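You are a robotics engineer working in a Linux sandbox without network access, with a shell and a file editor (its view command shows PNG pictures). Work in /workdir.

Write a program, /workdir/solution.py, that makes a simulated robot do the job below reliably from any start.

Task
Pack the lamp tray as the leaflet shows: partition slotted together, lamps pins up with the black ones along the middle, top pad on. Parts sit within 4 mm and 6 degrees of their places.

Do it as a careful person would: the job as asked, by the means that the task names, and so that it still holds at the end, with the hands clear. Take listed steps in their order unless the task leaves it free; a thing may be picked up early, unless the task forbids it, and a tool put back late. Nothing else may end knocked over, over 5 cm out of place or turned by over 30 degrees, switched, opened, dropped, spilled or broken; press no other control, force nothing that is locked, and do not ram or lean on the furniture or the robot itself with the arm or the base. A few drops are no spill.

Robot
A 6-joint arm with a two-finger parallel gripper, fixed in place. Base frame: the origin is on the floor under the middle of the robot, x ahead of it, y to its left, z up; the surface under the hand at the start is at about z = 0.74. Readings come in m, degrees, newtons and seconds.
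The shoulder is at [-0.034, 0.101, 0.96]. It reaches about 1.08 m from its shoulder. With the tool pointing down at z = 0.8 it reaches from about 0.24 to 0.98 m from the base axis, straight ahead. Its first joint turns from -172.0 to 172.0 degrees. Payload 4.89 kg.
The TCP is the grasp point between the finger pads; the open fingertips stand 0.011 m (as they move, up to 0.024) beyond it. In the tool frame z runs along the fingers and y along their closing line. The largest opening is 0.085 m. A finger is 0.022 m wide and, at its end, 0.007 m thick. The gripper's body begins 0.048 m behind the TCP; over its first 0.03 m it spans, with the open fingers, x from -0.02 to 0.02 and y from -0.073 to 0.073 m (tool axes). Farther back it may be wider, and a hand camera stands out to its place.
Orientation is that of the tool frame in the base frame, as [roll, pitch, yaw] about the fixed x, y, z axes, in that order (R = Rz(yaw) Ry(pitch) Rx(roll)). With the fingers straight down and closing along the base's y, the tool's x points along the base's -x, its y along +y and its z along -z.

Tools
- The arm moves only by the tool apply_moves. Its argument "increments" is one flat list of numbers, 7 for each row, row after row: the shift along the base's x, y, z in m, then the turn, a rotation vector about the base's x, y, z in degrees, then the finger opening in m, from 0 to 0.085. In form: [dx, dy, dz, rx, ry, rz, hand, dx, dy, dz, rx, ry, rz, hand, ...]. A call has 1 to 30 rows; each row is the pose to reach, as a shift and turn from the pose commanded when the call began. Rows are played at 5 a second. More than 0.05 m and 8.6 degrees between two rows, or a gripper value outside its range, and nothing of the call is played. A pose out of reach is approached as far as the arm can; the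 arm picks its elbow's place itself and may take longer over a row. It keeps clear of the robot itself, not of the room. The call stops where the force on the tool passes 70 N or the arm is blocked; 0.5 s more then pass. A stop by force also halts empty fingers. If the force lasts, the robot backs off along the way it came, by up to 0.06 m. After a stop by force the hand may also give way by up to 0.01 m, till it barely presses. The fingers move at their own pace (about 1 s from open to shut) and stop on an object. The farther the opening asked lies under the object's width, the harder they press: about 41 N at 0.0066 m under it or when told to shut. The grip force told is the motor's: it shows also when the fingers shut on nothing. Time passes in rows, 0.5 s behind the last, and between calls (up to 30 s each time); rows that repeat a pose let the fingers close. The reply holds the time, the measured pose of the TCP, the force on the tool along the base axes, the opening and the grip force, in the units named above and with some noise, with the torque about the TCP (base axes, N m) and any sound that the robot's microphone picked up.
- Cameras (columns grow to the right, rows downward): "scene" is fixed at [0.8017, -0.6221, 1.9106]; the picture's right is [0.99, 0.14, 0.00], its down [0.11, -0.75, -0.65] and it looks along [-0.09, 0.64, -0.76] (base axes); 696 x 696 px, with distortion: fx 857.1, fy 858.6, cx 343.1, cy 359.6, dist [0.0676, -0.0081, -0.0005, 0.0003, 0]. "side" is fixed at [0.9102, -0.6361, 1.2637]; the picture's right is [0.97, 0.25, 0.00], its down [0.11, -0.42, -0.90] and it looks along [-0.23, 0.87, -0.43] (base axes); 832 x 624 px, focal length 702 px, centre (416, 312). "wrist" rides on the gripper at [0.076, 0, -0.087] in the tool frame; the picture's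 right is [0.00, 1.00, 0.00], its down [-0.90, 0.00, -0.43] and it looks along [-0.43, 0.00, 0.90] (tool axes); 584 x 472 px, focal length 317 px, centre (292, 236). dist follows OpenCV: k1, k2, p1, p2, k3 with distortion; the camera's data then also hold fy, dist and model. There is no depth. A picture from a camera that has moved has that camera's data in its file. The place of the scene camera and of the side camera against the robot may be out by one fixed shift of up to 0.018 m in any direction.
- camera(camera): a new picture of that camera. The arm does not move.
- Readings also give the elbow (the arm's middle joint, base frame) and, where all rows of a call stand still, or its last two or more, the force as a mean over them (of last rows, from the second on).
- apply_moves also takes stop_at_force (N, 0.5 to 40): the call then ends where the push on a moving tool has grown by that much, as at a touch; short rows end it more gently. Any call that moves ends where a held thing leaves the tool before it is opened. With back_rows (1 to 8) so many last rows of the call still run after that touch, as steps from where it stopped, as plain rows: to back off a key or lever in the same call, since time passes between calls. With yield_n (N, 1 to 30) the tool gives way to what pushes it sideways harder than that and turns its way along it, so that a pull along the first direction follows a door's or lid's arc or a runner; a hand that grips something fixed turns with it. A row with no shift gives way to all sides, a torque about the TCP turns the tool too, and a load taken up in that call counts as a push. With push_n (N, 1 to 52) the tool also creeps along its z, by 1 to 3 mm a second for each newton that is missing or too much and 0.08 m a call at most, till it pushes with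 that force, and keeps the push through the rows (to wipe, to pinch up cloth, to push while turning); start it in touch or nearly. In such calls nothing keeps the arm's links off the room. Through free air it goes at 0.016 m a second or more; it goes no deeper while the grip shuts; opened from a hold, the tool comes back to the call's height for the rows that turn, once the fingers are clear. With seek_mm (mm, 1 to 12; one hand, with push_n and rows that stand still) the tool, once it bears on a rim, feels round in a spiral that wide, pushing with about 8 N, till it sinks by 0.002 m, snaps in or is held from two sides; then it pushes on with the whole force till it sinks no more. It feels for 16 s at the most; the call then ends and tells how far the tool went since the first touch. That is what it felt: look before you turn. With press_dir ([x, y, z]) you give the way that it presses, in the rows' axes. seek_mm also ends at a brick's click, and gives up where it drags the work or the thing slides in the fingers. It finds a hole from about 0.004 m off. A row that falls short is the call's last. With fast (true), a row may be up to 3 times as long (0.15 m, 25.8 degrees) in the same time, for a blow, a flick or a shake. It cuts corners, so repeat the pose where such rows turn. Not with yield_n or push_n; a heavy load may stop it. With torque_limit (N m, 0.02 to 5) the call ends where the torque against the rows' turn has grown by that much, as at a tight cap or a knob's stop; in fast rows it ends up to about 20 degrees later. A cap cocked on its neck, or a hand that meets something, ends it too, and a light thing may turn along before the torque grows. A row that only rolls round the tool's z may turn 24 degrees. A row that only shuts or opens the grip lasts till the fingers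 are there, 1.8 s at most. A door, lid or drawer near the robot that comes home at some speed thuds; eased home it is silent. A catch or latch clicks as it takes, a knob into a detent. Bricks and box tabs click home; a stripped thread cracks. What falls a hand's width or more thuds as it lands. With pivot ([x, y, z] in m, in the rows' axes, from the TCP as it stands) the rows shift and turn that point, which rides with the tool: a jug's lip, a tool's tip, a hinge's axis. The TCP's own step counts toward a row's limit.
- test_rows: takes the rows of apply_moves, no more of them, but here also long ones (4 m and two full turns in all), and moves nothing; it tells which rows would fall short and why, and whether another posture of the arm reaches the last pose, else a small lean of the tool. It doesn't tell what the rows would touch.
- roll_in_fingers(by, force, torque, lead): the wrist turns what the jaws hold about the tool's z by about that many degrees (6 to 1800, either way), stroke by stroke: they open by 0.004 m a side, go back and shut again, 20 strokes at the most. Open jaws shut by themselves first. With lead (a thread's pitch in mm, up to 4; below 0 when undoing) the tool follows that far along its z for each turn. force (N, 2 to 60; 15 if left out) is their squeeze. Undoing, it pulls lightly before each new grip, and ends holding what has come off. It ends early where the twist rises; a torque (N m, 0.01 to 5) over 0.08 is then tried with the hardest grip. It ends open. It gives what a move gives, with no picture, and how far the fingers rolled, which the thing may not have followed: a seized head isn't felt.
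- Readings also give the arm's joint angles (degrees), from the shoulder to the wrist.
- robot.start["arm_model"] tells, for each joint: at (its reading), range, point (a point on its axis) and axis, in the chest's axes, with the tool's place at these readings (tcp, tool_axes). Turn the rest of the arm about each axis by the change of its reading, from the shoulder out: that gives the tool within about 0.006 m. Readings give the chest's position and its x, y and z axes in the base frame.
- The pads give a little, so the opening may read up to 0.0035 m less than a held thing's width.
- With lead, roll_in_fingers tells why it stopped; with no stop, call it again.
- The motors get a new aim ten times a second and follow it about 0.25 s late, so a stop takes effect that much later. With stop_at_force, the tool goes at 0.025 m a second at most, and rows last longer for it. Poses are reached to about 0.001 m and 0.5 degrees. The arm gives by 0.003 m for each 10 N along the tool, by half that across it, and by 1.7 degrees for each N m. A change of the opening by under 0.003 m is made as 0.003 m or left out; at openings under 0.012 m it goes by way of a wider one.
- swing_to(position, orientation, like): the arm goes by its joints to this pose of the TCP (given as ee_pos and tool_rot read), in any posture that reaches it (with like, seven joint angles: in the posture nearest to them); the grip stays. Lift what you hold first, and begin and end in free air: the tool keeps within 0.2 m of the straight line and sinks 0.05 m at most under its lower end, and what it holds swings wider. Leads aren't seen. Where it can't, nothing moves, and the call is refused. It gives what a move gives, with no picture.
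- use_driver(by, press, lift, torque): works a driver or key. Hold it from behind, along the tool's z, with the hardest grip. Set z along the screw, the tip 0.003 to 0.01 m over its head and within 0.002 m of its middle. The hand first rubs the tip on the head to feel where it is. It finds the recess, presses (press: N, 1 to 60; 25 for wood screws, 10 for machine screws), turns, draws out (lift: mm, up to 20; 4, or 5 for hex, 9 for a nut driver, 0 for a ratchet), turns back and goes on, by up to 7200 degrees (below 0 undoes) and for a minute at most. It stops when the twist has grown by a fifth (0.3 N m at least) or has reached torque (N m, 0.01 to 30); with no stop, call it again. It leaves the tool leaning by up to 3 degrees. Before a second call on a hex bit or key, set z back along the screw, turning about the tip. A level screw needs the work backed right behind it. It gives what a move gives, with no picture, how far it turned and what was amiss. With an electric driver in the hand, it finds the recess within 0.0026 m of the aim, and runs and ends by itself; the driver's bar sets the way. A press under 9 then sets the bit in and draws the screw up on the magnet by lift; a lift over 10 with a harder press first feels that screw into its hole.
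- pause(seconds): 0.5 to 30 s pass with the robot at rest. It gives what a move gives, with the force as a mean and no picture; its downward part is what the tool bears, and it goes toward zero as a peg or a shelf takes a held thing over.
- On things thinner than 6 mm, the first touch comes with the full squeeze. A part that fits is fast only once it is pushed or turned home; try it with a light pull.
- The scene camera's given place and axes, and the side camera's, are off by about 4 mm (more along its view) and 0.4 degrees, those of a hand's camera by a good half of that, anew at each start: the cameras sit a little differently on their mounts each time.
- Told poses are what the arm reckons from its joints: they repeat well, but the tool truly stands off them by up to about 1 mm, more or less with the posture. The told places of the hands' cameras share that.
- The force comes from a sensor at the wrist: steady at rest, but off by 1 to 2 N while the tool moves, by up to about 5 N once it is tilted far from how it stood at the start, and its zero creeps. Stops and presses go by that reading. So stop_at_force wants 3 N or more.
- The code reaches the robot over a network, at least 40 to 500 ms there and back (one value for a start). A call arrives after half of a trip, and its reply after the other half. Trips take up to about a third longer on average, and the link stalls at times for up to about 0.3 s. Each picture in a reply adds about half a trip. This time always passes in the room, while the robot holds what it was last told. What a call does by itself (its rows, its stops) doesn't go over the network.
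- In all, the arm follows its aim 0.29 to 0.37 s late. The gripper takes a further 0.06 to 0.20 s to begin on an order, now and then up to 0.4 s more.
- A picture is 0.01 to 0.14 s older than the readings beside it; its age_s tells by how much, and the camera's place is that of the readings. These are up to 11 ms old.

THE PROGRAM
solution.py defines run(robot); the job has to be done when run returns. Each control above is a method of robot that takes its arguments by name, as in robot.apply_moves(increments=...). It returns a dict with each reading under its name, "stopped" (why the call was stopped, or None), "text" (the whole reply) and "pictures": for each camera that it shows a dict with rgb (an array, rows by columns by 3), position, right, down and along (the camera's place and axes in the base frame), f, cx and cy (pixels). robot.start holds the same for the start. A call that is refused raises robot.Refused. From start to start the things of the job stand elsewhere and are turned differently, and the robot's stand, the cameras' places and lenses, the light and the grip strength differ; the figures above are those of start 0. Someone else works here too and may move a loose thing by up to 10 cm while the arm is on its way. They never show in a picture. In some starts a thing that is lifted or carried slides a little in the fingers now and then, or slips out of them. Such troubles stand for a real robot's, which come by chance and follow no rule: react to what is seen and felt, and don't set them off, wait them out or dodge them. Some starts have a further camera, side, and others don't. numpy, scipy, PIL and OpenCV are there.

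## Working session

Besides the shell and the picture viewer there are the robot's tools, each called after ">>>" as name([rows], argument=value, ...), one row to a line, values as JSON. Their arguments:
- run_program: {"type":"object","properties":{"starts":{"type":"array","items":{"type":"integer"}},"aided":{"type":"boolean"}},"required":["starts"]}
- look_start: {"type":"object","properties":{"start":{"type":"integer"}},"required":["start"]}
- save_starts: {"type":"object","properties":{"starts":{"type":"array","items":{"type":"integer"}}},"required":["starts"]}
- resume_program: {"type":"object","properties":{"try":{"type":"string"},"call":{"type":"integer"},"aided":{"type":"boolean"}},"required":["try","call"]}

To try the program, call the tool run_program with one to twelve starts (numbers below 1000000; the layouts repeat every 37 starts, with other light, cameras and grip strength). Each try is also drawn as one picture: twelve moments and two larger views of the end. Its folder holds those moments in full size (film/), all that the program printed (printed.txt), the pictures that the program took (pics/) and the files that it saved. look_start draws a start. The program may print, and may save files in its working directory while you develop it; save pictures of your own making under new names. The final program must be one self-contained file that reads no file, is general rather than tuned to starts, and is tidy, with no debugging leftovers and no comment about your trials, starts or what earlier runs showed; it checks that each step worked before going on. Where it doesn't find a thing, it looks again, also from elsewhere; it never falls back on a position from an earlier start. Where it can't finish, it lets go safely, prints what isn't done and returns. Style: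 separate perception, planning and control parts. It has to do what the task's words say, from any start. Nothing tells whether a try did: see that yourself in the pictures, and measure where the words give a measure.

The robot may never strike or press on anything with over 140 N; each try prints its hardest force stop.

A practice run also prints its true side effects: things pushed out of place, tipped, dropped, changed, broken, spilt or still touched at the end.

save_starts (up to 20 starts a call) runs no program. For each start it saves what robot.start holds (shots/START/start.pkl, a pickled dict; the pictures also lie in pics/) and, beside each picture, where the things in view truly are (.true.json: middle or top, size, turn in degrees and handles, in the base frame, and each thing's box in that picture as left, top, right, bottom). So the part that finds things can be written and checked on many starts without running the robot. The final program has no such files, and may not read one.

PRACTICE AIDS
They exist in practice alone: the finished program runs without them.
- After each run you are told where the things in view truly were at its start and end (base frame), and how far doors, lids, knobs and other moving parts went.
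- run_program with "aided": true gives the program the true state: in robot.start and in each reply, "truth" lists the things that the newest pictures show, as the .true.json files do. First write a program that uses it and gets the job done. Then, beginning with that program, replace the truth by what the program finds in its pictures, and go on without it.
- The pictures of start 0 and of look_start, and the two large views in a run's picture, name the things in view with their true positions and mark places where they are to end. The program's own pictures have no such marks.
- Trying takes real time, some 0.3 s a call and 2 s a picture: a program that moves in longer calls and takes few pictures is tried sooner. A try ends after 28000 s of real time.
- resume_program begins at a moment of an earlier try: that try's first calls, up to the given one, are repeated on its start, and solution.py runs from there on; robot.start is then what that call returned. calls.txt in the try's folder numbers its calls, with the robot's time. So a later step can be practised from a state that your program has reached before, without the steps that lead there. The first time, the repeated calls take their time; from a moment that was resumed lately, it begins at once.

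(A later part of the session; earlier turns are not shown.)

```bash
cd /workdir && cat src/a_parts.py
```

```text
"""Pack the lamp tray: slot the partition together, fill the cells, lay the top pad on.

The file has five parts: the shapes of the things, perception, planning, control and the job.
Poses are 4 x 4 matrices in the base frame, lengths are metres and angles are degrees.
"""
import functools
import itertools
from dataclasses import dataclass

import cv2
import numpy as np
from scipy.optimize import least_squares
from scipy.spatial.transform import Rotation

# ======================================================================================
# Poses and the shapes of the things
# ======================================================================================

X, Y, Z = np.eye(3)


def shift(x=0.0, y=0.0, z=0.0):
    pose = np.eye(4)
    pose[:3, 3] = x, y, z
    return pose


def turn(rotation_vector):
    pose = np.eye(4)
    pose[:3, :3] = Rotation.from_rotvec(rotation_vector, degrees=True).as_matrix()
    return pose


def upright(position, yaw=0.0):
    return shift(*position) @ turn(Z * yaw)


def inverse(pose):
    return np.linalg.inv(pose)


def place(pose, points):
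    return np.asarray(points, float) @ pose[:3, :3].T + pose[:3, 3]


def origin(pose):
    return pose[:3, 3].copy()


def bearing(vector):
    return float(np.degrees(np.arctan2(vector[1], vector[0])))


def yaw_of(pose):
    return bearing(pose[:3, 0])


def lean_of(pose):
    """Angle between a thing's own z and the vertical."""
    return float(np.degrees(np.arccos(np.clip(pose[2, 2], -1, 1))))


def rotation_between(start, end):
    return Rotation.from_matrix(end[:3, :3] @ start[:3, :3].T).as_rotvec(degrees=True)


def distance(a, b):
    return float(np.linalg.norm(a[:3, 3] - b[:3, 3]))


def wrap(angle, period=360.0):
    return (angle + period / 2) % period - period / 2


def unit(vectors):
    return vectors / (np.linalg.norm(vectors, axis=-1, keepdims=True) + 1e-12)


def box(xs, ys, zs):
    return np.sort(np.array([xs, ys, zs], float), axis=1).T


def corners(limits):
    return np.array(list(itertools.product(*limits.T)))


def segment(start, end, outward, spacing=0.004):
    """Samples of a straight edge: rows of point, tangent and the way out of its bright face."""
    start, end = np.array(start, float), np.array(end, float)
    count = max(1, round(np.linalg.norm(end - start) / spacing))
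    share = (np.arange(count)[:, None] + 0.5) / count
    directions = np.tile(np.r_[unit(end - start), outward], (count, 1))
    return np.hstack([start + share * (end - start), directions])


def ring(centre, radius, count):
    angles = np.arange(count) * 2 * np.pi / count
    return np.array(centre, float) + radius * np.c_[np.cos(angles), np.sin(angles), 0 * angles]


def fill(solid, spacing=0.025):
    """Points throughout a convex piece that is given by its corners."""
    lines = [np.linspace(a, b, 2 + int(np.linalg.norm(b - a) / spacing))
             for a, b in itertools.combinations(np.unique(solid, axis=0), 2)]
    return np.unique(np.round(np.vstack(lines), 6), axis=0)


def entry(limits, eye, points):
    """At which share of their way the sight lines from the eye to the points meet a box."""
    rays = points - eye
    rays = np.where(np.abs(rays) < 1e-12, 1e-12, rays)
    first, second = (limits[0] - eye) / rays, (limits[1] - eye) / rays
    enter, leave = np.minimum(first, second).max(-1), np.maximum(first, second).min(-1)
    return np.where((enter < leave) & (leave > 0), enter, np.inf)


def rays_hit(limits, eye, points):
    return entry(limits, eye, points) < 0.995


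PITCH = 0.057
CELL_COLUMNS = PITCH * np.array([-1.5, -0.5, 0.5, 1.5])
CELL_ROWS = PITCH * np.array([-1.0, 0.0, 1.0])


class Shape:
    """A rigid thing in its own frame: its edges for fitting, its boxes for hiding and clearance.

    Parts that may go astray also have a skin: rows of point, normal and area, in their colour.
    """

    channel, colour = "warm", None
    edges = np.zeros((0, 9))
    boxes = ()

    def solids(self):
        """Convex pieces, each given by points."""
        return [corners(limits) for limits in self.boxes]

    @property
    def contour(self):
        """The shape whose edges to fit when it is seen from the side."""
        return self

    def hull(self):
        """Points along the edges of its boxes."""
        return np.vstack([fill(corners(limits)) for limits in self.boxes])

    def outline(self, eye):
        return self.edges[~self.hides(eye, self.edges[:, :3], margin=-0.0002)]

    def hides(self, eye, points, margin=0.001):
        hidden = np.zeros(len(points), bool)
        for limits in self.boxes:
            hidden |= rays_hit(limits + [[-margin], [margin]], eye, points)
        return hidden


class Tray(Shape):
    """Origin under the middle, x along the long sides."""

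    name = "tray"
    OUTER, INNER = (0.1219, 0.0874), (0.113, 0.0846)
    HEIGHT, FLOOR = 0.048, 0.005

    def __init__(self):
        (length, width), (inner_length, inner_width), top = self.OUTER, self.INNER, self.HEIGHT
        edges, self.boxes = [], []
        for side in (1, -1):
            for y, outward in ((width, Y), (inner_width, -Y)):
                edges.append(segment((-0.11, side * y, top), (0.11, side * y, top), side * outward))
            end, liner = side * length, side * inner_length
            edges.append(segment((end, -0.085, top), (end, 0.085, top), side * X, 0.003))
            for low, high in ((-0.082, -0.035), (-0.022, 0.022), (0.035, 0.082)):
                edges.append(segment((liner, low, top), (liner, high, top), -side * X, 0.003))
            self.boxes.append(box((-length, length), (side * inner_width, side * width), (0, top)))
            self.boxes.append(box((liner, end), (-width, width), (0, top)))
        self.edges = np.vstack(edges)


class Strip(Shape):
    """Origin under the middle, x along the strip. Long ones are slotted from above."""

    HEIGHT, THICKNESS, MOUTH, THROAT = 0.036, 0.003, 0.004, 0.002
    TUMBLE = (10, 25)

    def __init__(self, name, colour, length, top_slots=(), foot_slots=()):
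        self.name, self.colour, self.length = name, colour, length
        self.slots = [(x, 0.019) for x in top_slots] + [(x, 0.004) for x in foot_slots]
        half, face, top = length / 2, self.THICKNESS / 2, self.HEIGHT
        self.boxes = [box((-half, half), (-face, face), (0, top))]
        stops = sorted([-half, half] + [x + s * self.MOUTH for x in top_slots for s in (1, -1)])
        self.marks = np.array(stops)
        edges = []
        for side in (1, -1):
            for low, high in zip(stops[::2], stops[1::2]):
                edges.append(segment((low + 0.002, side * face, top),
                                     (high - 0.002, side * face, top), side * Y))
            edges.append(segment((side * half, -0.0004, top), (side * half, 0.0004, top),
                                 side * X, 0.0002))
        self.edges = np.vstack(edges)

    def contour(self):
        half, top = self.length / 2, self.HEIGHT
        edges = [self.edges]
        for y in (self.THICKNESS / 2, -self.THICKNESS / 2):
            edges.append(segment((0.002 - half, y, 0), (half - 0.002, y, 0), -Z))
            for side in (1, -1):
                edges.append(segment((side * half, y, 0.002), (side * half, y, top - 0.002), side * X, 0.002))
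                for x, z in self.slots:
                    wall = x + side * self.THROAT
                    edges.append(segment((wall, y, z), (wall, y, z + 0.013), -side * X, 0.002))
        contour = Shape()
        contour.channel, contour.edges, contour.boxes = "colour", np.vstack(edges), self.boxes
        return contour

    def skin(self):
        """Both faces, each with a margin around it that counts against its colour."""
        half, top = self.length / 2, self.HEIGHT
        xs = np.linspace(0.003 - half, half - 0.003, 12)
        face = [(x, z, 0.03 * self.length / 36) for x in xs for z in (0.003, top / 2, top - 0.003)]
        margin = [(x, z, -0.012 * self.length / 6) for x in xs[::2] + 0.008 for z in (-0.006, top + 0.006)]
        margin += [(side * (half + 0.005), top / 2, -0.0004) for side in (1, -1)]
        return np.array([(x, side * self.THICKNESS / 2, z, 0, side, 0, area)
                         for side in (1, -1) for x, z, area in face + margin])


class FlatStrip(Shape):
    """A strip that lies on a face: origin under the middle, x along the strip."""

    def __init__(self, strip):
        self.name = strip.name
        length, width = strip.length / 2, strip.HEIGHT / 2
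        self.boxes = [box((-length, length), (-width, width), (0, strip.THICKNESS))]

    @staticmethod
    def frame(pose):
        """Its frame in that of the strip, for a strip that lies at this pose."""
        side = -np.copysign(90, pose[2, 1])
        return shift(z=Strip.HEIGHT / 2) @ turn(X * side) @ shift(z=-Strip.THICKNESS / 2)


class Pad(Shape):
    """Origin under the middle, x along the long sides; the tab stands across them."""

    name, colour = "top pad", "card"
    HALF, THICKNESS, HOLE = (0.1116, 0.0833), 0.003, 0.0145
    HEIGHT, TUMBLE = 0.003, (10, 10)
    TAB = box((-0.0025, 0.0025), (-0.03, 0.03), (0.003, 0.038))

    def __init__(self):
        (length, width), top = self.HALF, self.THICKNESS
        self.holes = np.array([(x, y, top) for x in CELL_COLUMNS for y in CELL_ROWS])
        self.boxes = [box((-length, length), (-width, width), (0, top)), self.TAB]
        edges = []
        for side in (1, -1):
            edges.append(segment((-0.108, side * width, top), (0.108, side * width, top), side * Y))
            edges.append(segment((side * length, -0.08, top), (side * length, 0.08, top), side * X))
        spokes = ring((0, 0, 0), 1.0, 20)
        for hole in self.holes:
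            edges.append(np.hstack([hole + self.HOLE * spokes, np.cross(Z, spokes), -spokes]))
        self.edges = np.vstack(edges)

    def skin(self):
        """The webs of the upper face; the holes and a margin count against its colour."""
        length, width = self.HALF
        webs = np.vstack([ring(hole, 0.023, 6) for hole in self.holes])
        margin = (1.1 * length, 1.12 * width, 1) * np.clip(ring((0, 0, self.THICKNESS), 1.42, 20), -1, 1)
        return np.array([(*point, *Z, area) for points, area in
                         ((webs, 0.0004), (self.holes, -0.0016), (margin, -0.0004)) for point in points])

    def hides(self, eye, points, margin=0.001):
        plate, tab = (rays_hit(b + [[-margin], [margin]], eye, points) for b in self.boxes)
        rays = points - eye
        crossing = eye + rays * ((self.THICKNESS - eye[2]) / (rays[:, 2] + 1e-12))[:, None]
        to_hole = np.linalg.norm(crossing[:, None] - self.holes, axis=2).min(1)
        return tab | (plate & (to_hole > self.HOLE - 3 * margin))


class Lamp(Shape):
    """Origin in the middle of the lens, z toward the pins, x through both pins."""

    RADIUS, HEIGHT, NECK_RADIUS, NECK_FOOT = 0.025, 0.059, 0.0109, 0.033
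    PIN_OFFSET, PIN_RADIUS = 0.005, 0.0025
    TUMBLE = (70, 0)
    BELL = ((0.025, 0.0015), (0.0249, 0.005), (0.024, 0.0095), (0.0228, 0.014), (0.0202, 0.019),
            (0.0179, 0.0235), (0.011, 0.033))
    NECK = ((0.0112, 0.033), (0.011, 0.0485), (0.0085, 0.052))

    def __init__(self, colour):
        self.name, self.colour, self.channel = colour + " lamp", colour, "colour"
        self.boxes = [box((-0.022, 0.022), (-0.022, 0.022), (0, 0.022)),
                      box((-0.011, 0.011), (-0.011, 0.011), (0.022, self.HEIGHT))]
        self.solids = [np.vstack([ring((0, 0, z), r, 72) for r, z in profile])
                       for profile in (self.BELL, self.NECK)]

    def skin(self):
        profile = np.array([*self.BELL[::2], (0.011, 0.041), *self.NECK[1:], (0.0, 0.052)])
        bands = []
        for index, (low, high) in enumerate(zip(profile, profile[1:])):
            (radius, z), (widening, rise) = (low + high) / 2, high - low
            spokes = place(turn(Z * 13 * index), ring((0, 0, 0), 1.0, 12))
            area = np.full(12, np.hypot(widening, rise) * radius * np.pi / 6)
            bands.append(np.c_[radius * spokes + z * Z, unit(rise * spokes - widening * Z), area])
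        return np.vstack(bands)

    def outline(self, eye):
        """The silhouette: the hulls of bell and neck, each where the other does not cover it."""
        sight = unit(0.025 * Z - eye)
        across = unit(np.cross(sight, X if abs(sight[0]) < 0.7 else Y))
        axes = np.array([across, np.cross(sight, across)])

        def flatten(points):
            rays = points - eye
            return (1000 * (rays @ axes.T) / (rays @ sight)[:, None]).astype(np.float32)

        hulls = [solid[cv2.convexHull(flatten(solid), returnPoints=False)[:, 0]]
                 for solid in self.solids]
        samples = []
        for hull, other in zip(hulls, hulls[::-1]):
            loop = np.vstack([hull, hull[:1]])
            run = np.r_[0, np.cumsum(np.linalg.norm(np.diff(loop, axis=0), axis=1))]
            stations = np.arange(0, run[-1] - 0.0005, 0.002)
            here, ahead = (np.c_[[np.interp(stations + d, run, c) for c in loop.T]].T
                           for d in (0, 0.0005))
            cover = flatten(other)
            free = [cv2.pointPolygonTest(cover, tuple(map(float, p)), True) < -5
                    for p in flatten(here)]
            outward = unit(here - hull.mean(0))
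            samples.append(np.hstack([here, unit(ahead - here), outward])[free])
        return np.vstack(samples)


class Rack(Shape):
    """The strips' rack; the strips run along its x, side by side."""

    name = "rack"
    FLOOR = 0.008
    boxes = (box((-0.07, 0.07), (-0.085, 0.085), (0, 0.021)),)


class Leaflet(Shape):
    """Origin in the middle of the lower edge, z up the leaning sheet; it is given a wide berth."""

    name = "leaflet"
    WIDTH, RUN, RISE = 0.42, 0.148, 0.262
    LEAN = turn(-X * np.degrees(np.arctan2(RUN, RISE)))
    boxes = (box((-0.225, 0.225), (-0.012, 0.2), (-0.1, 0.315)),)


@dataclass(eq=False)
class Thing:
    shape: Shape
    pose: np.ndarray


TRAY, PAD, RACK, LEAFLET = Tray(), Pad(), Rack(), Leaflet()
LONG_STRIP = Strip("long strip", "grey", 0.236, top_slots=(-PITCH, 0.0, PITCH))
SHORT_STRIP = Strip("short strip", "blue", 0.167, foot_slots=(-PITCH / 2, PITCH / 2))
LAMPS = {colour: Lamp(colour) for colour in ("white", "black")}
RACK_ORDER = tuple(zip([SHORT_STRIP] * 3 + [LONG_STRIP] * 2, 0.034 * np.arange(-2, 3)))

FULL_OPENING, FINGER_WIDTH = 0.085, 0.022


def finger_reach(opening):
    """How far the fingertips stand beyond the TCP; they swing on links as they close."""
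    link, pivot = 0.057, 0.0052

    def rise(width):
        return np.sqrt(link ** 2 - (width / 2 - pivot) ** 2)

    return 0.0105 + rise(opening) - rise(FULL_OPENING)


def gripper_solids(opening):
    """Convex pieces of the gripper, as corner points in the tool frame."""
    tip, gap = finger_reach(opening), opening / 2
    solids = [corners(box((-0.03, 0.03), (-0.04, 0.04), (-0.08, -0.066))),
              corners(box((-0.019, 0.019), (-0.04, 0.04), (-0.07, -0.048)))]
    for side in (1, -1):
        def slab(half_width, inner, outer, z):
            return corners(box((-half_width, half_width), (side * inner, side * outer), (z, z)))

        pad_root = slab(0.011, gap, gap + 0.008, tip - 0.038)
        solids.append(np.vstack([slab(0.011, gap, gap + 0.007, tip), pad_root]))
        solids.append(np.vstack([slab(0.007, gap, gap + 0.013, tip - 0.01),
                                 slab(0.007, gap, gap + 0.016, tip - 0.04)]))
        solids.append(np.vstack([slab(0.018, gap + 0.0005, gap + 0.017, tip - 0.04),
                                 slab(0.018, 0.006, 0.03, -0.075)]))
        solids.append(np.vstack([slab(0.014, gap + 0.003, gap + 0.031, tip - 0.037),
                                 slab(0.014, 0.025, 0.073, -0.07)]))
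    return solids
```

```bash
cd /workdir && cat src/c_planning.py
```

```text
# ======================================================================================
# Planning
# ======================================================================================

FINGERS_DOWN = np.diag([-1.0, 1.0, -1.0, 1.0])
LIFT, HOVER = 0.09, 0.065
FINE = 0.005


@dataclass(frozen=True, eq=False)
class Slot:
    """A part's place in the tray's frame, whose y points away from the robot."""

    shape: Shape
    pose: np.ndarray

    def holds(self, pose):
        """Whether a pose in the tray's frame is well within the tolerance, either way round."""
        error = inverse(self.pose) @ pose
        return (np.linalg.norm(error[:2, 3]) < 0.003 and error[2, 3] < 0.002
                and lean_of(error) < 2.0 and abs(wrap(yaw_of(error), 180)) < 4.0)

    def engages(self, pose):
        """Whether a strip at a pose in the tray's frame has entered this slot."""
        error = inverse(self.pose) @ pose
        return (np.all(np.abs(origin(error)) < (0.005, 0.002, 0.017)) and lean_of(error) < 9.0
                and abs(wrap(yaw_of(error), 180)) < 1.5)


@functools.lru_cache
def packing_order():
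    """The leaflet's steps: long strips, short strips, three rows of lamps, pad."""
    floor = TRAY.FLOOR
    slots = [Slot(LONG_STRIP, shift(0, side * PITCH / 2, floor)) for side in (1, -1)]
    slots += [Slot(SHORT_STRIP, upright((x, 0, floor), 90)) for x in (0, -PITCH, PITCH)]
    for y, colour in zip(CELL_ROWS[::-1], ("white", "black", "white")):
        slots += [Slot(LAMPS[colour], shift(x, y, floor)) for x in CELL_COLUMNS]
    return slots + [Slot(PAD, shift(z=floor + Strip.HEIGHT))]


class Bench:
    """Where everything was last seen."""

    def __init__(self, height):
        self.height = height
        self.tray = self.rack = self.leaflet = None
        self.loose, self.packed = [], []

    @property
    def racked(self):
        """The strips that belong in the rack still, with their sideways offsets in it."""
        return RACK_ORDER[:max(0, len(RACK_ORDER) - len(self.packed))]

    def contents(self):
        return [Thing(slot.shape, self.tray.pose @ slot.pose) for slot in self.packed]

    def things(self, but=None):
        everything = [self.tray, self.rack, self.leaflet] + self.contents() + self.loose
        return [thing for thing in everything if thing is not None and thing is not but]

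    def of_shape(self, shape):
        return [thing for thing in self.loose if thing.shape is shape]

    def vacant(self, shape):
        """The empty slots that a part of this kind fits into."""
        return [slot for slot in packing_order()
                if type(slot.shape) is type(shape) and slot not in self.packed]

    def in_place(self, part, slot):
        return part is not None and slot.holds(inverse(self.tray.pose) @ part.pose)

    def move_tray(self, pose):
        """Record a new pose of the tray, the same way round as before."""
        if self.tray is not None and abs(wrap(yaw_of(pose) - yaw_of(self.tray.pose))) > 90:
            pose = pose @ turn(Z * 180)
        self.tray = Thing(TRAY, pose)

    def forget(self, part):
        self.loose = [thing for thing in self.loose if thing is not part]

    def forget_lamps(self, pose, radius):
        self.loose = [thing for thing in self.loose
                      if not isinstance(thing.shape, Lamp) or distance(thing.pose, pose) > radius]

    def taken(self, point):
        """Whether the tray, the rack or the leaflet stands on a point of the bench."""
        fixtures = [thing for thing in (self.rack, self.leaflet) if thing is not None]
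        in_tray = np.all(np.abs(place(inverse(self.tray.pose), point)[:2]) < TRAY.OUTER)
        return in_tray or clearance(np.array([point + 0.01 * Z]), 0.0, fixtures) < 0


def hand_pose(position, heading, tilt=0.0):
    """The tool with its camera looking along a heading and its fingers tilted that way."""
    return upright(position, heading) @ turn(-tilt * Y) @ FINGERS_DOWN


def raised(pose, height):
    return shift(z=height) @ pose


@functools.lru_cache
def gripper_points(opening, spacing):
    return np.vstack([fill(solid, spacing) for solid in gripper_solids(opening)])


def clearance(points, radii, things):
    """The least gap between some balls and the boxes of some things."""
    least = 0.1
    for thing in things:
        local = place(inverse(thing.pose), points)
        for low, high in thing.shape.boxes:
            outside = np.maximum(low - local, local - high)
            gaps = np.linalg.norm(np.maximum(outside, 0), axis=1) + np.minimum(outside.max(1), 0)
            least = min(least, (gaps - radii).min())
    return least


@dataclass
class Posture:
    swing: float
    roll: float
    stretch: float
    joints: np.ndarray


class Arm:
    """The arm's postures in closed form, with its sizes read from the arm model."""

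    ROLL_LIMIT, LEAST_STRETCH, STRETCH_SPARE = 168.0, 0.16, 0.006
    JOINT_RADIUS, COLUMN_RADIUS = 0.06, 0.14
    BODY = np.array([(0.076, 0.0, -0.095, 0.033), (0.045, 0.0, -0.11, 0.025),
                     (0.0, 0.0, -0.11, 0.045), (0.0, 0.0, -0.15, 0.045), (0.0, 0.0, -0.19, 0.045)])

    def __init__(self, start):
        model, chest = start["arm_model"], np.array(start["chest position"])
        self.base, shoulder, _, elbow, wrist, knuckle, _ = chest + model["point"]
        across, forward, down = (np.array(model["axis"][k]) for k in (1, 5, 6))
        tcp = chest + model["tcp"]
        self.hand = (tcp - knuckle) @ down
        centre = tcp - self.hand * down
        self.offset = (centre - self.base) @ across
        self.link = abs((centre - wrist) @ forward)
        self.length = sum(np.linalg.norm(np.cross(end - begin, across))
                          for begin, end in ((shoulder, elbow), (elbow, wrist)))

    def outward(self, position):
        return unit((position - self.base) * (1, 1, 0))

    def stations(self, height):
        """Points that cover the bench within reach, the middle ones first."""
        return np.array([place(upright((*self.base[:2], height), swing), (radius, 0, 0))
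                         for swing in (20, 42, -2, -24, 62) for radius in (0.65, 0.47, 0.3, 0.83, 1.0)])

    def posture(self, tool):
        back, down = -tool[:3, 0], tool[:3, 2]
        centre = origin(tool) - self.hand * down
        radius = max(np.linalg.norm((centre - self.base)[:2]), self.offset)
        swing = bearing(centre - self.base) - np.degrees(np.arcsin(self.offset / radius))
        across = turn(Z * swing)[:3, 1]
        forward = unit(np.cross(down, across))
        knuckle = centre - self.link * forward
        wrist = knuckle - self.offset * across
        roll = np.degrees(np.arctan2(np.cross(forward, back) @ down, forward @ back))
        return Posture(swing, roll, np.linalg.norm(wrist - self.base),
                       np.array([centre, knuckle, wrist]))

    def reaches(self, tool):
        posture = self.posture(tool)
        return (self.LEAST_STRETCH < posture.stretch < self.length - self.STRETCH_SPARE
                and abs(posture.roll) < self.ROLL_LIMIT)

    def drawn_in(self, tool):
        """The pose itself, or the nearest one toward the base that the arm can stretch to."""
        while self.posture(tool).stretch > self.length - self.STRETCH_SPARE:
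            tool = shift(*(-0.002 * self.outward(origin(tool)))) @ tool
        return tool

    def clearance(self, tool, opening, things, floor, cargo=None, spacing=0.02):
        """The least gap of the hand, the wrist and what is carried to things and to the bench."""
        points = gripper_points(opening, spacing)
        if cargo is not None:
            points = np.vstack([points, place(cargo.pose, cargo.shape.hull)])
        radii = np.r_[np.zeros(len(points)), self.BODY[:, 3], [self.JOINT_RADIUS] * 3]
        points = np.vstack([place(tool, np.vstack([points, self.BODY[:, :3]])),
                            self.posture(tool).joints])
        above_bench = (points[:, 2] - 1.5 * radii).min() - floor
        off_column = (np.linalg.norm((points - self.base)[:-2, :2], axis=1) - radii[:-2]).min()
        return min(clearance(points, radii, things), above_bench, off_column - self.COLUMN_RADIUS)

    def _split(self, tool):
        """Position, swing from the vertical, and heading as the last joint's range has it."""
        down = tool[:3, 2]
        swing = unit(np.cross(down, Z)) * np.degrees(np.arccos(np.clip(-down[2], -1, 1)))
        posture = self.posture(tool)
        about = posture.swing - posture.roll
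        heading = about + wrap(bearing(-(turn(-swing) @ tool)[:3, 0]) - about)
        return np.r_[origin(tool), swing, heading]

    def path(self, stops, step=0.04, step_angle=7.5):
        """Rows through some poses, easing in and out, within the arm's reach and range."""
        keys = np.array([self._split(tool) for tool in stops])
        legs = np.diff(keys, axis=0)
        rows = np.maximum(np.linalg.norm(legs[:, :3], axis=1) / step,
                          (np.linalg.norm(legs[:, 3:6], axis=1) + np.abs(legs[:, 6])) / step_angle)
        run = np.r_[0, np.cumsum(rows + 1e-6)]
        pace = np.r_[0.4, np.ones(int(run[-1])), 0.7, 0.3]
        stations = np.cumsum(pace) / pace.sum() * run[-1]
        keys = np.array([np.interp(stations, run, column) for column in keys.T]).T
        return [self.drawn_in(shift(*key[:3]) @ turn(key[3:6]) @ hand_pose((0, 0, 0), key[6]))
                for key in keys]

    def route(self, start, goal, opening, bench, cargo=None):
        """A path that keeps off everything, by a higher and nearer way if need be."""
        things = bench.things()

        def gap(tool):
            return self.clearance(tool, opening, things, bench.height, cargo)

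        wanted = min(0.012, gap(start) - 0.002, gap(goal) - 0.002)
        routes = []
        for rise, retreat in ((0, 0), (0.03, 0), (0.05, 0.06), (0.1, 0.12)):
            detours = [shift(*(rise * Z - retreat * self.outward(origin(end)))) @ end
                       for end in (start, goal)]
            rows = self.path([start, *detours, goal])
            routes.append((min(map(gap, rows)), rows))
            if routes[-1][0] >= wanted:
                break
        return max(routes, key=lambda route: route[0])[1]

    def viewpoint(self, target, heading, span, slant, opening, bench, tilt=0.0, cargo=None):
        """A free pose whose camera sees the target from span away, slant off the fingers' line."""
        sight = span * np.array([-np.sin(np.radians(slant)), 0, np.cos(np.radians(slant))])
        stand_off = shift(*-(origin(NOMINAL_MOUNT) + sight))
        things = bench.things()
        options = itertools.product(range(-180, 180, 15), range(0, 46, 5), (0, 0.03, 0.06, 0.12))
        for veer, lean, rise in sorted(options, key=lambda o: abs(o[0]) / 3 + o[1] + 300 * o[2]):
            tool = raised(hand_pose(target, heading + veer, tilt + lean) @ stand_off, rise)
            if self.reaches(tool) and self.clearance(tool, opening, things, bench.height, cargo) > 0.01:
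                return tool
        return self.drawn_in(hand_pose(target + 0.25 * Z, bearing(self.outward(target))))


@dataclass(frozen=True)
class Hold:
    """How a kind of part is handled."""

    height: float  # of the fingertips on the part
    width: float  # of the part between them
    approach: float  # opening to come down with
    release: float  # opening to leave with
    tolerance: float  # of the aim above the slot
    snug: float  # the last stretch into the slot, which may need a push
    slack: float  # how far short it may land, having slid in the fingers
    tries: int  # to lower it before it is put back and taken anew
    headings: tuple
    slides: tuple = (0.0,)
    leans: tuple = (0,)
    shut: float = 0.0  # opening asked for to hold it
    margin: float = 0.0005  # least gap between the hand and other things


HOLDS = {
    Strip: Hold(0.015, 0.003, 0.018, 0.014, 0.0004, 0.031, 0.023, 1, (0, 180)),
    FlatStrip: Hold(0.0006, 0.0342, 0.043, 0.043, 0.001, 0.0, 0.0, 1, (0, 180),
                    (0.0, -0.02, 0.02, -0.04, 0.04, -0.06, 0.06), shut=0.031, margin=-0.0015),
    Lamp: Hold(0.0365, 0.0218, 0.034, 0.029, 0.0007, 0.0, 0.026, 1, tuple(range(0, 360, 15))),
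    Pad: Hold(0.016, 0.005, 0.03, 0.013, 0.0005, 0.0, 0.005, 3, (90, 270), (0.0, -0.02, 0.02),
              tuple(range(-32, 33, 4))),
}
AIM_OFFSETS = 0.001 * np.array([0 * X, 0 * X, 0 * X, X, -X, Y, -Y])
TILTS = range(-36, 37, 4)
SCOOPS = tuple(itertools.product(range(-24, 25, 12), (0.0, -0.045, 0.045, -0.06, 0.06), range(-42, 43, 6)))


def hold_of(shape):
    return HOLDS[type(shape)]


def fingertip_drop(tilt):
    """How far the lower corner of a tilted fingertip is below its middle."""
    return FINGER_WIDTH / 2 * abs(np.sin(np.radians(tilt)))


def grip_on(shape, heading, tilt, slide=0.0, lean=0.0):
    """The tool's pose in a part's frame, with the fingertips' lower corner at the hold's height."""
    hold = hold_of(shape)
    tip = shift(slide, 0, hold.height + fingertip_drop(tilt))
    hand = hand_pose((0, 0, 0), 0, tilt) @ shift(z=-finger_reach(hold.width))
    if isinstance(shape, Strip):
        return turn(Z * heading) @ turn(X * lean) @ tip @ hand
    return turn(Z * heading) @ tip @ turn(X * lean) @ hand


def either_way(pose):
    return pose, pose @ turn(Z * 180)


@dataclass
class Transfer:
    """The tool's pose in the part's frame as it takes the part and as it carries it.

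    The two differ where only a leaning hand gets at the part, which then swings into line.
    The seat is the part's goal in the tray's frame.
    """

    take: np.ndarray
    grip: np.ndarray
    seat: np.ndarray
    opening: float

    def above(self, part, height):
        """The tool on its way down to a part, with the part between the fingers."""
        closing = (part.pose @ (self.grip if part.shape is PAD else self.take))[:3, 1]
        return shift(*height * unit(Z - closing[2] * closing)) @ part.pose @ self.take


def workable(arm, tool, headroom):
    return tool[2, 2] < -0.45 and arm.reaches(tool) and arm.reaches(raised(tool, headroom))


def plan_transfer(arm, bench, part, seats, tool, grips=None):
    """The most upright grip that takes a part from its place to one of some seats, or None."""
    shape, hold = part.shape, hold_of(part.shape)
    others, roll_now = bench.things(but=part), arm.posture(tool).roll

    def cost(transfer):
        pick, put = part.pose @ transfer.take, bench.tray.pose @ transfer.seat @ transfer.grip
        if not (workable(arm, pick, 0.04) and workable(arm, put, HOVER)):
            return np.inf
        stops = [(transfer.above(part, height), transfer.opening) for height in (0.0, 0.02, 0.04)]
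        gap = 0.003
        for stop, opening in [*stops, (put, hold.release)]:
            gap = min(gap, arm.clearance(stop, opening, others, bench.height, spacing=FINE))
            if gap < hold.margin:
                return np.inf
        first, second = arm.posture(pick).roll, arm.posture(put).roll
        return abs(first - roll_now) + abs(second - first) + abs(second) - 100000 * gap

    def awkwardness(grip):
        tilt, slide, lean = grip
        return np.hypot(tilt, 1.5 * lean) + 400 * abs(slide) + (6 if lean else 0)

    for tilt, slide, lean in sorted(grips or itertools.product(TILTS, hold.slides, hold.leans), key=awkwardness):
        sway = 1.7 * shape.HEIGHT * abs(np.sin(np.radians(lean))) if isinstance(shape, Strip) else 0.0
        transfers = [Transfer(grip_on(shape, heading, tilt, slide, lean), grip_on(shape, heading, tilt, slide),
                              seat, round(hold.approach + sway, 3))
                     for heading, seat in itertools.product(hold.headings, seats)]
        costs = [cost(transfer) for transfer in transfers]
        if np.isfinite(min(costs)):
            return transfers[int(np.argmin(costs))]
    return None


def plan_righting(arm, bench, strip, home, tool):
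    """The next move that brings a fallen strip onto its edge at its home: (part, transfer) or None.

    Where no finger gets under it, it is first taken by its edges and laid across a corner of the tray.
    """
    def scoop(fallen):
        return plan_transfer(arm, bench, fallen, either_way(inverse(bench.tray.pose) @ home), tool, SCOOPS)

    transfer = scoop(strip)
    if transfer is not None:
        return strip, transfer
    frame = FlatStrip.frame(strip.pose)
    flat = Thing(FlatStrip(strip.shape), strip.pose @ frame)
    spots = [upright((x * TRAY.OUTER[0], y * TRAY.OUTER[1], TRAY.HEIGHT), bearing((x, y)) + 90) @ shift(y=0.03)
             for x, y in itertools.product((1, -1), repeat=2)]
    spots.sort(key=lambda spot: distance(bench.tray.pose @ spot, strip.pose))
    for seat in itertools.chain(*map(either_way, spots)):
        propped = Thing(strip.shape, bench.tray.pose @ seat @ inverse(frame))
        if distance(propped.pose, strip.pose) > 0.01 and scoop(propped):
            transfer = plan_transfer(arm, bench, flat, [seat], tool)
            if transfer is not None:
                return flat, transfer
    return None


def plan_rescue(arm, bench, lamp, places):
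    """A grip on a lamp in any attitude and one of some places to stand it up at, or None.

    A lamp that was lying is set down still slanting, so that the hand stays off the bench; it
    drops onto its lens when it is let go.
    """
    shape, things = lamp.shape, bench.things(but=lamp)
    opening, steepest = hold_of(shape).approach, 52

    def grip_for(heading, tilt, depth):
        return grip_on(shape, heading, tilt, slide=depth * np.sin(np.radians(tilt)))

    def awkwardness(option):
        return max(180 - lean_of(lamp.pose @ grip_for(*option)), 0.3 * abs(option[1])) - 2000 * option[2]

    def gap(tool):
        return arm.clearance(tool, opening, things, bench.height, spacing=FINE) if workable(arm, tool, 0.04) else -1.0

    headings = bearing(-lamp.pose[2, :3]) + np.array(hold_of(shape).headings)
    options = sorted(itertools.product(headings, range(-88, 89, 8), (0.005, 0.0025)), key=awkwardness)
    gaps = {option: gap(lamp.pose @ grip_for(*option)) for option in options}
    for option in sorted(options, key=lambda option: -min(gaps[option], 0.0005)):
        if gaps[option] < -0.003:
            break
        (heading, tilt, _), grip = option, grip_for(*option)
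        slant = tilt - np.clip(tilt, -steepest, steepest)
        stance = raised(turn(Y * slant), shape.RADIUS * abs(np.sin(np.radians(slant)))) @ turn(-Z * heading)
        for spot, veer in itertools.product(places, (0, 35, -35, 70, -70, 105, -105, 140, -140)):
            ahead = bearing(arm.outward(origin(spot))) + 180 * (tilt < 0)
            seat = upright(origin(spot), ahead + veer) @ stance
            if gap(seat @ grip) > 0.01:
                return Transfer(grip, grip, inverse(bench.tray.pose) @ seat, opening)
    return None


def plan_presses(arm, bench, strip, slot):
    """Poses of the shut fingers on both ends of a strip once it is home, the higher end first."""
    seat, uphill = bench.tray.pose @ slot.pose, strip.pose[:3, 0] * strip.pose[2, 0]
    ends = place(seat, [(side * (strip.shape.length / 2 - 0.025), 0, Strip.HEIGHT) for side in (1, -1)])
    presses = []
    for end in sorted(ends, key=lambda end: -end @ uphill):
        tools = (raised(hand_pose(end, bearing(arm.outward(end)), tilt), fingertip_drop(tilt))
                 @ shift(z=-finger_reach(0.0)) for tilt in TILTS if tilt >= 0)
        presses += itertools.islice((tool for tool in tools if workable(arm, tool, HOVER)), 1)
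    return presses
```

```bash
cd /workdir && cat src/d_control.py && sed -n 1,330p src/e_job.py
```

```text
# ======================================================================================
# Control
# ======================================================================================

class Slipped(Exception):
    """What was carried has left the fingers."""

    def __init__(self, pose):
        super().__init__("a part slipped out of the fingers")
        self.pose = pose


class Hand:
    """Moves the tool and the fingers, and takes the pictures."""

    ROWS_PER_CALL = 20
    GUARD_FORCE = 6.0

    def __init__(self, robot):
        self.robot, self.reading = robot, robot.start
        self.arm = Arm(robot.start)
        self.mount = NOMINAL_MOUNT
        self.opening = FULL_OPENING
        self.cargo = None

    @property
    def tool(self):
        pose = shift(*self.reading["ee_pos"])
        pose[:3, :3] = Rotation.from_euler("xyz", self.reading["tool_rot"], degrees=True).as_matrix()
        return pose

    @property
    def width(self):
        return float(np.clip(self.reading["width"], 0, FULL_OPENING))

    def look(self):
        picture = self.robot.camera(camera="wrist")["pictures"]["wrist"]
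        tool = told_camera_pose(picture) @ inverse(NOMINAL_MOUNT)
        tool[:3, 3] = self.reading["ee_pos"]
        return View(picture, tool @ self.mount, tool, self.width)

    def overlook(self, camera):
        picture = self.robot.camera(camera=camera)["pictures"][camera]
        return View(picture, told_camera_pose(picture))

    def wait(self, seconds):
        self.reading = self.robot.pause(seconds=seconds)

    def play(self, path, **guards):
        """Go through poses, one a row; False if the call was stopped."""
        for first in range(0, len(path), self.ROWS_PER_CALL):
            tool, stretch = self.tool, path[first:first + self.ROWS_PER_CALL]
            rows = [[*(origin(pose) - origin(tool)), *rotation_between(tool, pose), self.opening]
                    for pose in stretch]
            self.reading = self.robot.apply_moves(increments=np.ravel(rows).tolist(), **guards)
            stopped = bool(self.reading["stopped"])
            if stopped and self.cargo is not None:
                self.wait(0.5)
            self._check_cargo([tool, *stretch])
            if stopped:
                return False
        return True

    def _check_cargo(self, trail):
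        """A loss shows only when the fingers have closed, about two rows after it happened."""
        if self.cargo is not None and self.width < 0.4 * hold_of(self.cargo.shape).width:
            reached = int(np.argmin([distance(pose, self.tool) for pose in trail]))
            pose, self.cargo = trail[max(0, reached - 2)] @ self.cargo.pose, None
            raise Slipped(pose)

    def holds_firmly(self):
        """False if the part has slid so far that the fingers have only its tips."""
        return self.width > hold_of(self.cargo.shape).width - 0.002

    def travel(self, goal, bench, opening=None):
        """Go to a pose above the things on the bench."""
        self.opening = self.opening if opening is None else opening
        for _ in range(3):
            rows = self.arm.route(self.tool, goal, round(self.width, 2), bench, self.cargo)
            self.play(rows + rows[-1:])
            if distance(self.tool, rows[-1]) < 0.004:
                return True
        return False

    def slide(self, goal, step=0.015, **guards):
        """Go straight to a pose that is near."""
        return self.play(self.arm.path([self.tool, goal], step, 200 * step), **guards)

    def feel_to(self, goal, step=0.003, force=GUARD_FORCE):
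        """Go slowly to a pose, stopping at a touch; returns how far short the tool ended."""
        self.slide(goal, step, stop_at_force=force)
        return distance(self.tool, goal)

    def settle(self, goal, tolerance=0.0004, via=()):
        """Reach a pose closely: the joints stick, so each try comes in slowly from aside."""
        aside = goal @ nudge([0.002, 0.002, -0.003, 0.4, 0.4, 0.8])
        for _ in range(4):
            self.play(self.arm.path([self.tool, *via, aside], 0.015, 4.0)
                      + self.arm.path([aside, goal], 0.0015, 0.4))
            via = ()
            miss = np.linalg.norm((origin(self.tool) - origin(goal))[:2])
            if miss < tolerance and np.linalg.norm(rotation_between(self.tool, goal)) < 0.5:
                break

    def set_fingers(self, opening):
        self.opening = opening
        self.play([self.tool])

    def let_go(self):
        opening, self.cargo = hold_of(self.cargo.shape).release, None
        self.set_fingers(opening)

    def rise(self, height, step=0.015):
        return self.slide(self.arm.drawn_in(raised(self.tool, height)), step)

    def withdraw(self):
        """Rise out of whatever is around the fingers, slowly at first."""
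        self.rise(0.03, 0.007)
        self.rise(LIFT - 0.03)


# ======================================================================================
# The job
# ======================================================================================

BENCH_HEIGHT = 0.74
WORK_CENTRE, WORK_RADIUS = (0.7, 0.15), 0.65
CALIBRATION_VIEWS = ((-100, 0, 0, 0), (-50, 25, 0, 0), (0, 0, -0.03, -0.11), (0, 0, -0.03, 0.11),
                     (50, 25, 0, 0), (100, 0, 0, 0))
STRAY_VIEWS = ((0.31, (-100, 0, 100)), (0.22, (140, 30, -70)), (0.24, (-140, -30, 70)))
STRAY_SUPPORT = {Strip: 0.8, Lamp: 0.55, Pad: 0.7}


class Unfinished(Exception):
    """The job cannot be taken further."""


class Scout:
    """Takes the cameras to the things and keeps the record of the bench up to date."""

    def __init__(self, hand, bench):
        self.hand, self.arm, self.bench = hand, hand.arm, bench
        self.home, self.scene_offset = hand.tool, np.eye(4)
        self.veers = itertools.cycle((0, 25, -25))

    def view_of(self, target, span, slant=15.0, heading=None, tilt=0.0, opening=None):
        hand = self.hand
        if heading is None:
            heading = bearing(self.arm.outward(target))
        if opening is None or hand.cargo is not None:
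            opening = hand.opening
        pose = self.arm.viewpoint(target, heading, span, slant, opening, self.bench, tilt, hand.cargo)
        hand.travel(pose, self.bench, opening)
        return hand.look()

    def overview(self):
        """The scene camera's picture, with the arm out of its way, and the area to scan in it."""
        if distance(self.hand.tool, self.home) > 0.01:
            self.hand.travel(self.home, self.bench)
        view = self.hand.overlook("scene")
        view.pose = self.scene_offset @ view.pose
        return view, self.bench.height, WORK_CENTRE, WORK_RADIUS

    def sweep(self, hints):
        """Pictures from high up: of the hinted poses that are within reach, then of the whole bench."""
        height, veer = self.bench.height, next(self.veers)
        for spot in [*map(origin, hints), *self.arm.stations(height)]:
            radius = np.linalg.norm((spot - self.arm.base)[:2])
            spot = np.r_[spot[:2], height] - max(0.0, radius - 1.0) * self.arm.outward(spot)
            heading = bearing(self.arm.outward(spot)) + veer
            yield self.view_of(spot, 0.34, 10.0, heading, 25 * (radius > 0.9), 0.06), height, spot, 0.4

    # ---- the tray -----------------------------------------------------------------------

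    def survey(self):
        """Find the leaflet and the tray, and calibrate the cameras on the tray."""
        bench = self.bench
        scene = self.overview()
        self.note_leaflet(scene)
        hints = poses(scan_tray(*scene))
        for _ in range(3):
            if self.search_tray(hints) and self.calibrate():
                break
        else:
            raise Unfinished("the tray was not found")
        scene = self.overview()
        seen = fit_shape([scene[0]], TRAY, bench.tray.pose, (0, 1), (14, 9, 5, 3))
        say("scene offset", origin(bench.tray.pose) - origin(seen.pose), seen.support)
        if seen.good(0.4, 0.001):
            self.scene_offset = shift(*(origin(bench.tray.pose) - origin(seen.pose)))
            scene[0].pose = self.scene_offset @ scene[0].pose
            self.note_leaflet(scene)

    def note_leaflet(self, scene):
        for pose in poses(scan_leaflets(*scene))[:1]:
            self.bench.leaflet = Thing(LEAFLET, pose @ LEAFLET.LEAN)

    def search_tray(self, hints):
        for area in self.sweep(hints):
            for pose in poses(scan_tray(*area)):
                fit = fit_shape([area[0]], TRAY, pose, (0, 1, 2, 5), (12, 8, 5, 3, 2), sigmas=(0.005, 5))
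                say("tray search", fit)
                if fit.good(0.55, 0.003):
                    self.bench.move_tray(upright((*fit.pose[:2, 3], self.bench.height), yaw_of(fit.pose)))
                    return True
        return False

    def calibrate(self):
        bench = self.bench
        target = origin(bench.tray.pose) + TRAY.HEIGHT * Z
        ahead = bearing(self.arm.outward(target))
        views = [self.view_of(target + place(turn(Z * (ahead + veer)), (forward, aside, 0)),
                              0.22, 12.0, ahead + veer, tilt, 0.06)
                 for veer, tilt, forward, aside in CALIBRATION_VIEWS]
        mount, tray, support = calibrate(views, bench.tray.pose, NOMINAL_MOUNT)
        say("calibrated", (inverse(NOMINAL_MOUNT) @ mount), tray, support)
        if support < 0.5:
            return False
        if tray[:3, 1] @ self.arm.outward(origin(tray)) < 0:
            tray = tray @ turn(Z * 180)
        self.hand.mount, bench.tray.pose, bench.height = mount, tray, tray[2, 3]
        return True

    def refresh_tray(self, view):
        """Refit the tray in a picture; False if it is not seen where it was."""
        bench, hiders = self.bench, self.bench.contents()
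        if self.hand.cargo is not None:
            hiders.append(Thing(self.hand.cargo.shape, view.tool @ self.hand.cargo.pose))
        fit = refit_tray(view, bench.tray.pose, hiders)
        say("tray", inverse(bench.tray.pose) @ fit.pose, fit.support, fit.spread)
        if fit.support > 0.6:
            bench.tray.pose = fit.pose
        return fit.support > 0.6

    def find_tray(self):
        """Look for the tray where it was, then everywhere."""
        for _ in range(3):
            view = self.view_of(origin(self.bench.tray.pose), 0.27, 8.0)
            if self.refresh_tray(view):
                return
            self.search_tray([self.bench.tray.pose] + poses(scan_tray(*self.overview())))
        raise Unfinished("the tray was not found again")

    # ---- loose parts --------------------------------------------------------------------

    def find(self, shape):
        """A loose part of this shape, closely measured, or None."""
        finder = {Strip: self.find_strip, Lamp: self.find_lamp, Pad: self.find_pad}
        return finder[type(shape)](shape)

    def note_rack(self, view, pose):
        """Record the rack if the strips that should still be in it are seen at a pose."""
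        bench = self.bench
        strips, supports = check_rack(view, pose, bench.racked)
        say("rack", pose, supports)
        if min(supports) < 0.5:
            return False
        bench.rack = Thing(RACK, pose)
        bench.loose = [thing for thing in bench.loose if not isinstance(thing.shape, Strip)] + strips
        return True

    def search_rack(self):
        bench = self.bench
        scene = self.overview()
        hints = spot_racks(*scene, [bench.tray.pose] + poses(scan_pad(*scene))[:1], bench.racked)
        for area in self.sweep(hints[:2]):
            likely = [pose for pose in spot_racks(*area, [bench.tray.pose], bench.racked)[:6]
                      if np.mean(check_rack(area[0], pose, bench.racked)[1]) > 0.45]
            for middle in map(origin, likely[:1]):
                view = self.view_of(middle, 0.3, 10.0, opening=0.08)
                if any(self.note_rack(view, pose) for pose in
                       spot_racks(view, bench.height, middle, 0.1, [], bench.racked)[:3]):
                    return True
        return False

    def find_strip(self, strip):
        bench = self.bench
        if bench.rack is None and not self.search_rack():
            return None
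        rack = bench.rack.pose
        guess = rack @ shift(0, bench.racked[-1][1], RACK.FLOOR)
        ahead = bearing(self.arm.outward(origin(guess)))
        heading = ahead + wrap(yaw_of(guess) - ahead, 180)
        near_end = origin(guess) - turn(Z * heading)[:3, 0] * strip.length / 2 + strip.HEIGHT * Z
        for span, veer in ((0.17, 0), (0.2, 15), (0.2, -15)):
            view = self.view_of(near_end, span, 0.0, heading + veer, opening=0.04)
            hits = scan_strips(view, bench.racked, bench.height + RACK.FLOOR, origin(rack), 0.015,
                               yaw_of(rack) + np.arange(-4, 5))
            if any(self.note_rack(view, pose @ shift(z=-RACK.FLOOR)) for pose in poses(hits)[:1]):
                part = bench.of_shape(strip)[-1]
                fit = fit_strip(view, strip, part.pose, bench.things(but=part))
                say("strip", fit)
                if fit.good(0.6):
                    part.pose = fit.pose
                    return part
        bench.rack = None
        return None

    def note_lamps(self, view, height, centre, radius):
        bench = self.bench
        for lamp in LAMPS.values():
            for pose in spot_lamps(view, lamp, height, centre, radius, [bench.tray]):
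                if not bench.taken(origin(pose)):
                    bench.forget_lamps(pose, 0.04)
                    bench.loose.append(Thing(lamp, pose))

    def search_lamps(self, lamp):
        view, *area = self.overview()
        hints = [pose for pose, score in scan_lamps(view, lamp.colour, *area)
                 if score > 0.6 and not self.bench.taken(origin(pose))]
        for area in self.sweep(hints[:4]):
            self.note_lamps(*area)
            if self.bench.of_shape(lamp):
                return True
        return False

    def find_lamp(self, lamp):
        bench = self.bench
        if not bench.of_shape(lamp) and not self.search_lamps(lamp):
            return None
        guess = min(bench.of_shape(lamp), key=lambda thing: distance(thing.pose, bench.tray.pose)).pose
        ahead = bearing(self.arm.outward(origin(guess)))
        best, clearest = None, FAINT
        for slant, veer in ((17.0, 0), (25.0, 0), (20.0, 60), (20.0, -60)):
            view = self.view_of(origin(guess) + lamp.HEIGHT * Z, 0.15, slant, ahead + veer,
                                opening=hold_of(lamp).approach)
            bench.forget_lamps(guess, 0.03)
            self.note_lamps(view, bench.height, origin(guess), 0.2)
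            near = [thing for thing in bench.of_shape(lamp) if distance(thing.pose, guess) < 0.03]
            if not near and slant > 17.0:
                return None
            for part in near:
                pins, strength = find_pins(view, lamp, part.pose)
                say("lamp", part.pose, pins, strength)
                if strength > clearest:
                    best, clearest = upright(origin(part.pose), yaw_of(pins)), strength
            if clearest > CLEAR:
                break
        if best is None:
            return None
        bench.forget_lamps(best, 0.04)
        bench.loose.append(Thing(lamp, best))
        return bench.loose[-1]

    def note_pad(self, view, *area):
        for pose in poses(scan_pad(view, *area)):
            fit = fit_shape([view], PAD, pose)
            say("pad", fit)
            if fit.good(0.6):
                self.bench.loose.append(Thing(PAD, fit.pose))
                return True
        return False

    def find_pad(self, pad):
        bench = self.bench
        if not bench.of_shape(pad):
            if not any(self.note_pad(*area) for area in self.sweep(poses(scan_pad(*self.overview())))):
                return None
        guess = bench.of_shape(pad)[0]
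        view = self.view_of(origin(guess.pose), 0.25, 15.0, opening=0.05)
        bench.loose.remove(guess)
        return bench.of_shape(pad)[0] if self.note_pad(view, bench.height, origin(guess.pose), 0.15) else None

    def refresh_held_pad(self, view):
        cargo = self.hand.cargo
        fits = [fit_shape([view], PAD, view.tool @ cargo.pose, ANY_WAY, reaches, frame=view.tool)
                for reaches in ((3, 2, 2), (16, 12, 8, 5, 3, 2))]
        fit = max(fits, key=lambda fit: fit.support)
        say("in hand", inverse(view.tool @ cargo.pose) @ fit.pose, fit.support, fit.spread)
        if fit.good(0.7):
            cargo.pose = inverse(view.tool) @ fit.pose

    def still_there(self, part):
        """A last look from above a part, which also refines its place."""
        free = (0, 1) if isinstance(part.shape, Lamp) else ON_BENCH
        fit = fit_shape([self.hand.look()], part.shape, part.pose, free, (5, 3, 2),
                        self.bench.things(but=part), (0.002, 1.0))
        say("above", inverse(part.pose) @ fit.pose, fit.support, fit.spread)
        return fit.support > 0.4 and distance(fit.pose, part.pose) < 0.003

    def find_stray(self, shape, spot, radius):
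        """A part that is near a spot in any attitude, or None, and the pictures that were taken.

        Lamps that stand on the bench are not strays: they are noted as loose parts.
        """
        bench, views = self.bench, []
        ahead = bearing(self.arm.outward(spot))
        for span, veers in STRAY_VIEWS:
            floor = np.r_[spot[:2], bench.height]
            for veer in veers:
                views.append(self.view_of(floor + 0.03 * Z, span, 22.0, ahead + veer, 8.0, 0.08))
                if np.linalg.norm(floor - origin(bench.tray.pose)) < 0.2:
                    self.refresh_tray(views[-1])
                self.note_lamps(views[-1], bench.height, floor, 0.25)
            seeds = [bench.tray.pose @ slot.pose for slot in bench.vacant(shape)]
            seeds = [seed for seed in seeds if np.linalg.norm(origin(seed) - floor) < 1.5 * radius]
            fit = locate_stray(views, shape, bench.things(), floor, radius, seeds)
            if fit is None:
                break
            if len(views) > len(veers) and fit.good(STRAY_SUPPORT[type(shape)], 0.001):
                return Thing(shape, fit.pose), views
            spot, radius = place(fit.pose, shape.HEIGHT / 2 * Z), 0.06
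        return None, views

    def free_places(self, views, spot):
        """Places on the bench for a lamp to stand at, the nearest first."""
        bench = self.bench
        places = [pose for view in views for pose in spot_free_places(view, bench.height, spot, 0.3)
                  if clearance(np.array([origin(pose)]), 0.05, bench.things()) > 0
                  and 0.35 < np.linalg.norm((origin(pose) - self.arm.base)[:2]) < 0.8]
        return sorted(places, key=lambda pose: np.linalg.norm(origin(pose) - spot))[:40]

    # ---- packed parts -------------------------------------------------------------------

    def slot_views(self, slot):
        """Pictures of a slot from several sides."""
        seat = self.bench.tray.pose @ slot.pose
        ahead = bearing(self.arm.outward(origin(seat)))
        if isinstance(slot.shape, Strip):
            across = ahead + wrap(yaw_of(seat) + 90 - ahead, 180)
            for veer in (0, 30, -30):
                yield self.view_of(origin(seat) + Strip.HEIGHT * Z, 0.19, 33.0, across + veer, opening=0.08)
        elif isinstance(slot.shape, Lamp):
            heading = bearing(-self.hand.tool[:3, 0])
            for veer in (heading - ahead, 0, 60, -60):
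                yield self.view_of(origin(seat) + Lamp.HEIGHT * Z, 0.165, 20.0, ahead + veer)
        else:
            for veer in (0, 45, -45):
                yield self.view_of(origin(seat), 0.22, 15.0, ahead + veer, opening=0.06)

    def sight(self, view, slot):
        """The part in a slot as one picture shows it, and how clearly it does."""
        shape, seat = slot.shape, self.bench.tray.pose @ slot.pose
        if isinstance(shape, Strip):
            pose, strength = find_top_edge(view, shape, seat)
        elif isinstance(shape, Lamp):
            pose, strength = find_pins(view, shape, seat, 0.004)
        else:
            fit = fit_packed_pad(view, seat, self.bench.things())
            pose, strength = fit.pose, fit.support * fit.good(0.7)
        say("packed", shape.name, inverse(seat) @ pose, strength)
        return Thing(shape, pose), strength

    def confirms(self, slot, part, strength):
        """Pins are faint against a white lamp, but they do not show in their very place by chance."""
        return strength > (FAINT if isinstance(slot.shape, Lamp) else CLEAR) and self.bench.in_place(part, slot)

    def look_into(self, slot):
        """The part that is in a slot, or None; one that seems out of place is looked at again."""
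```

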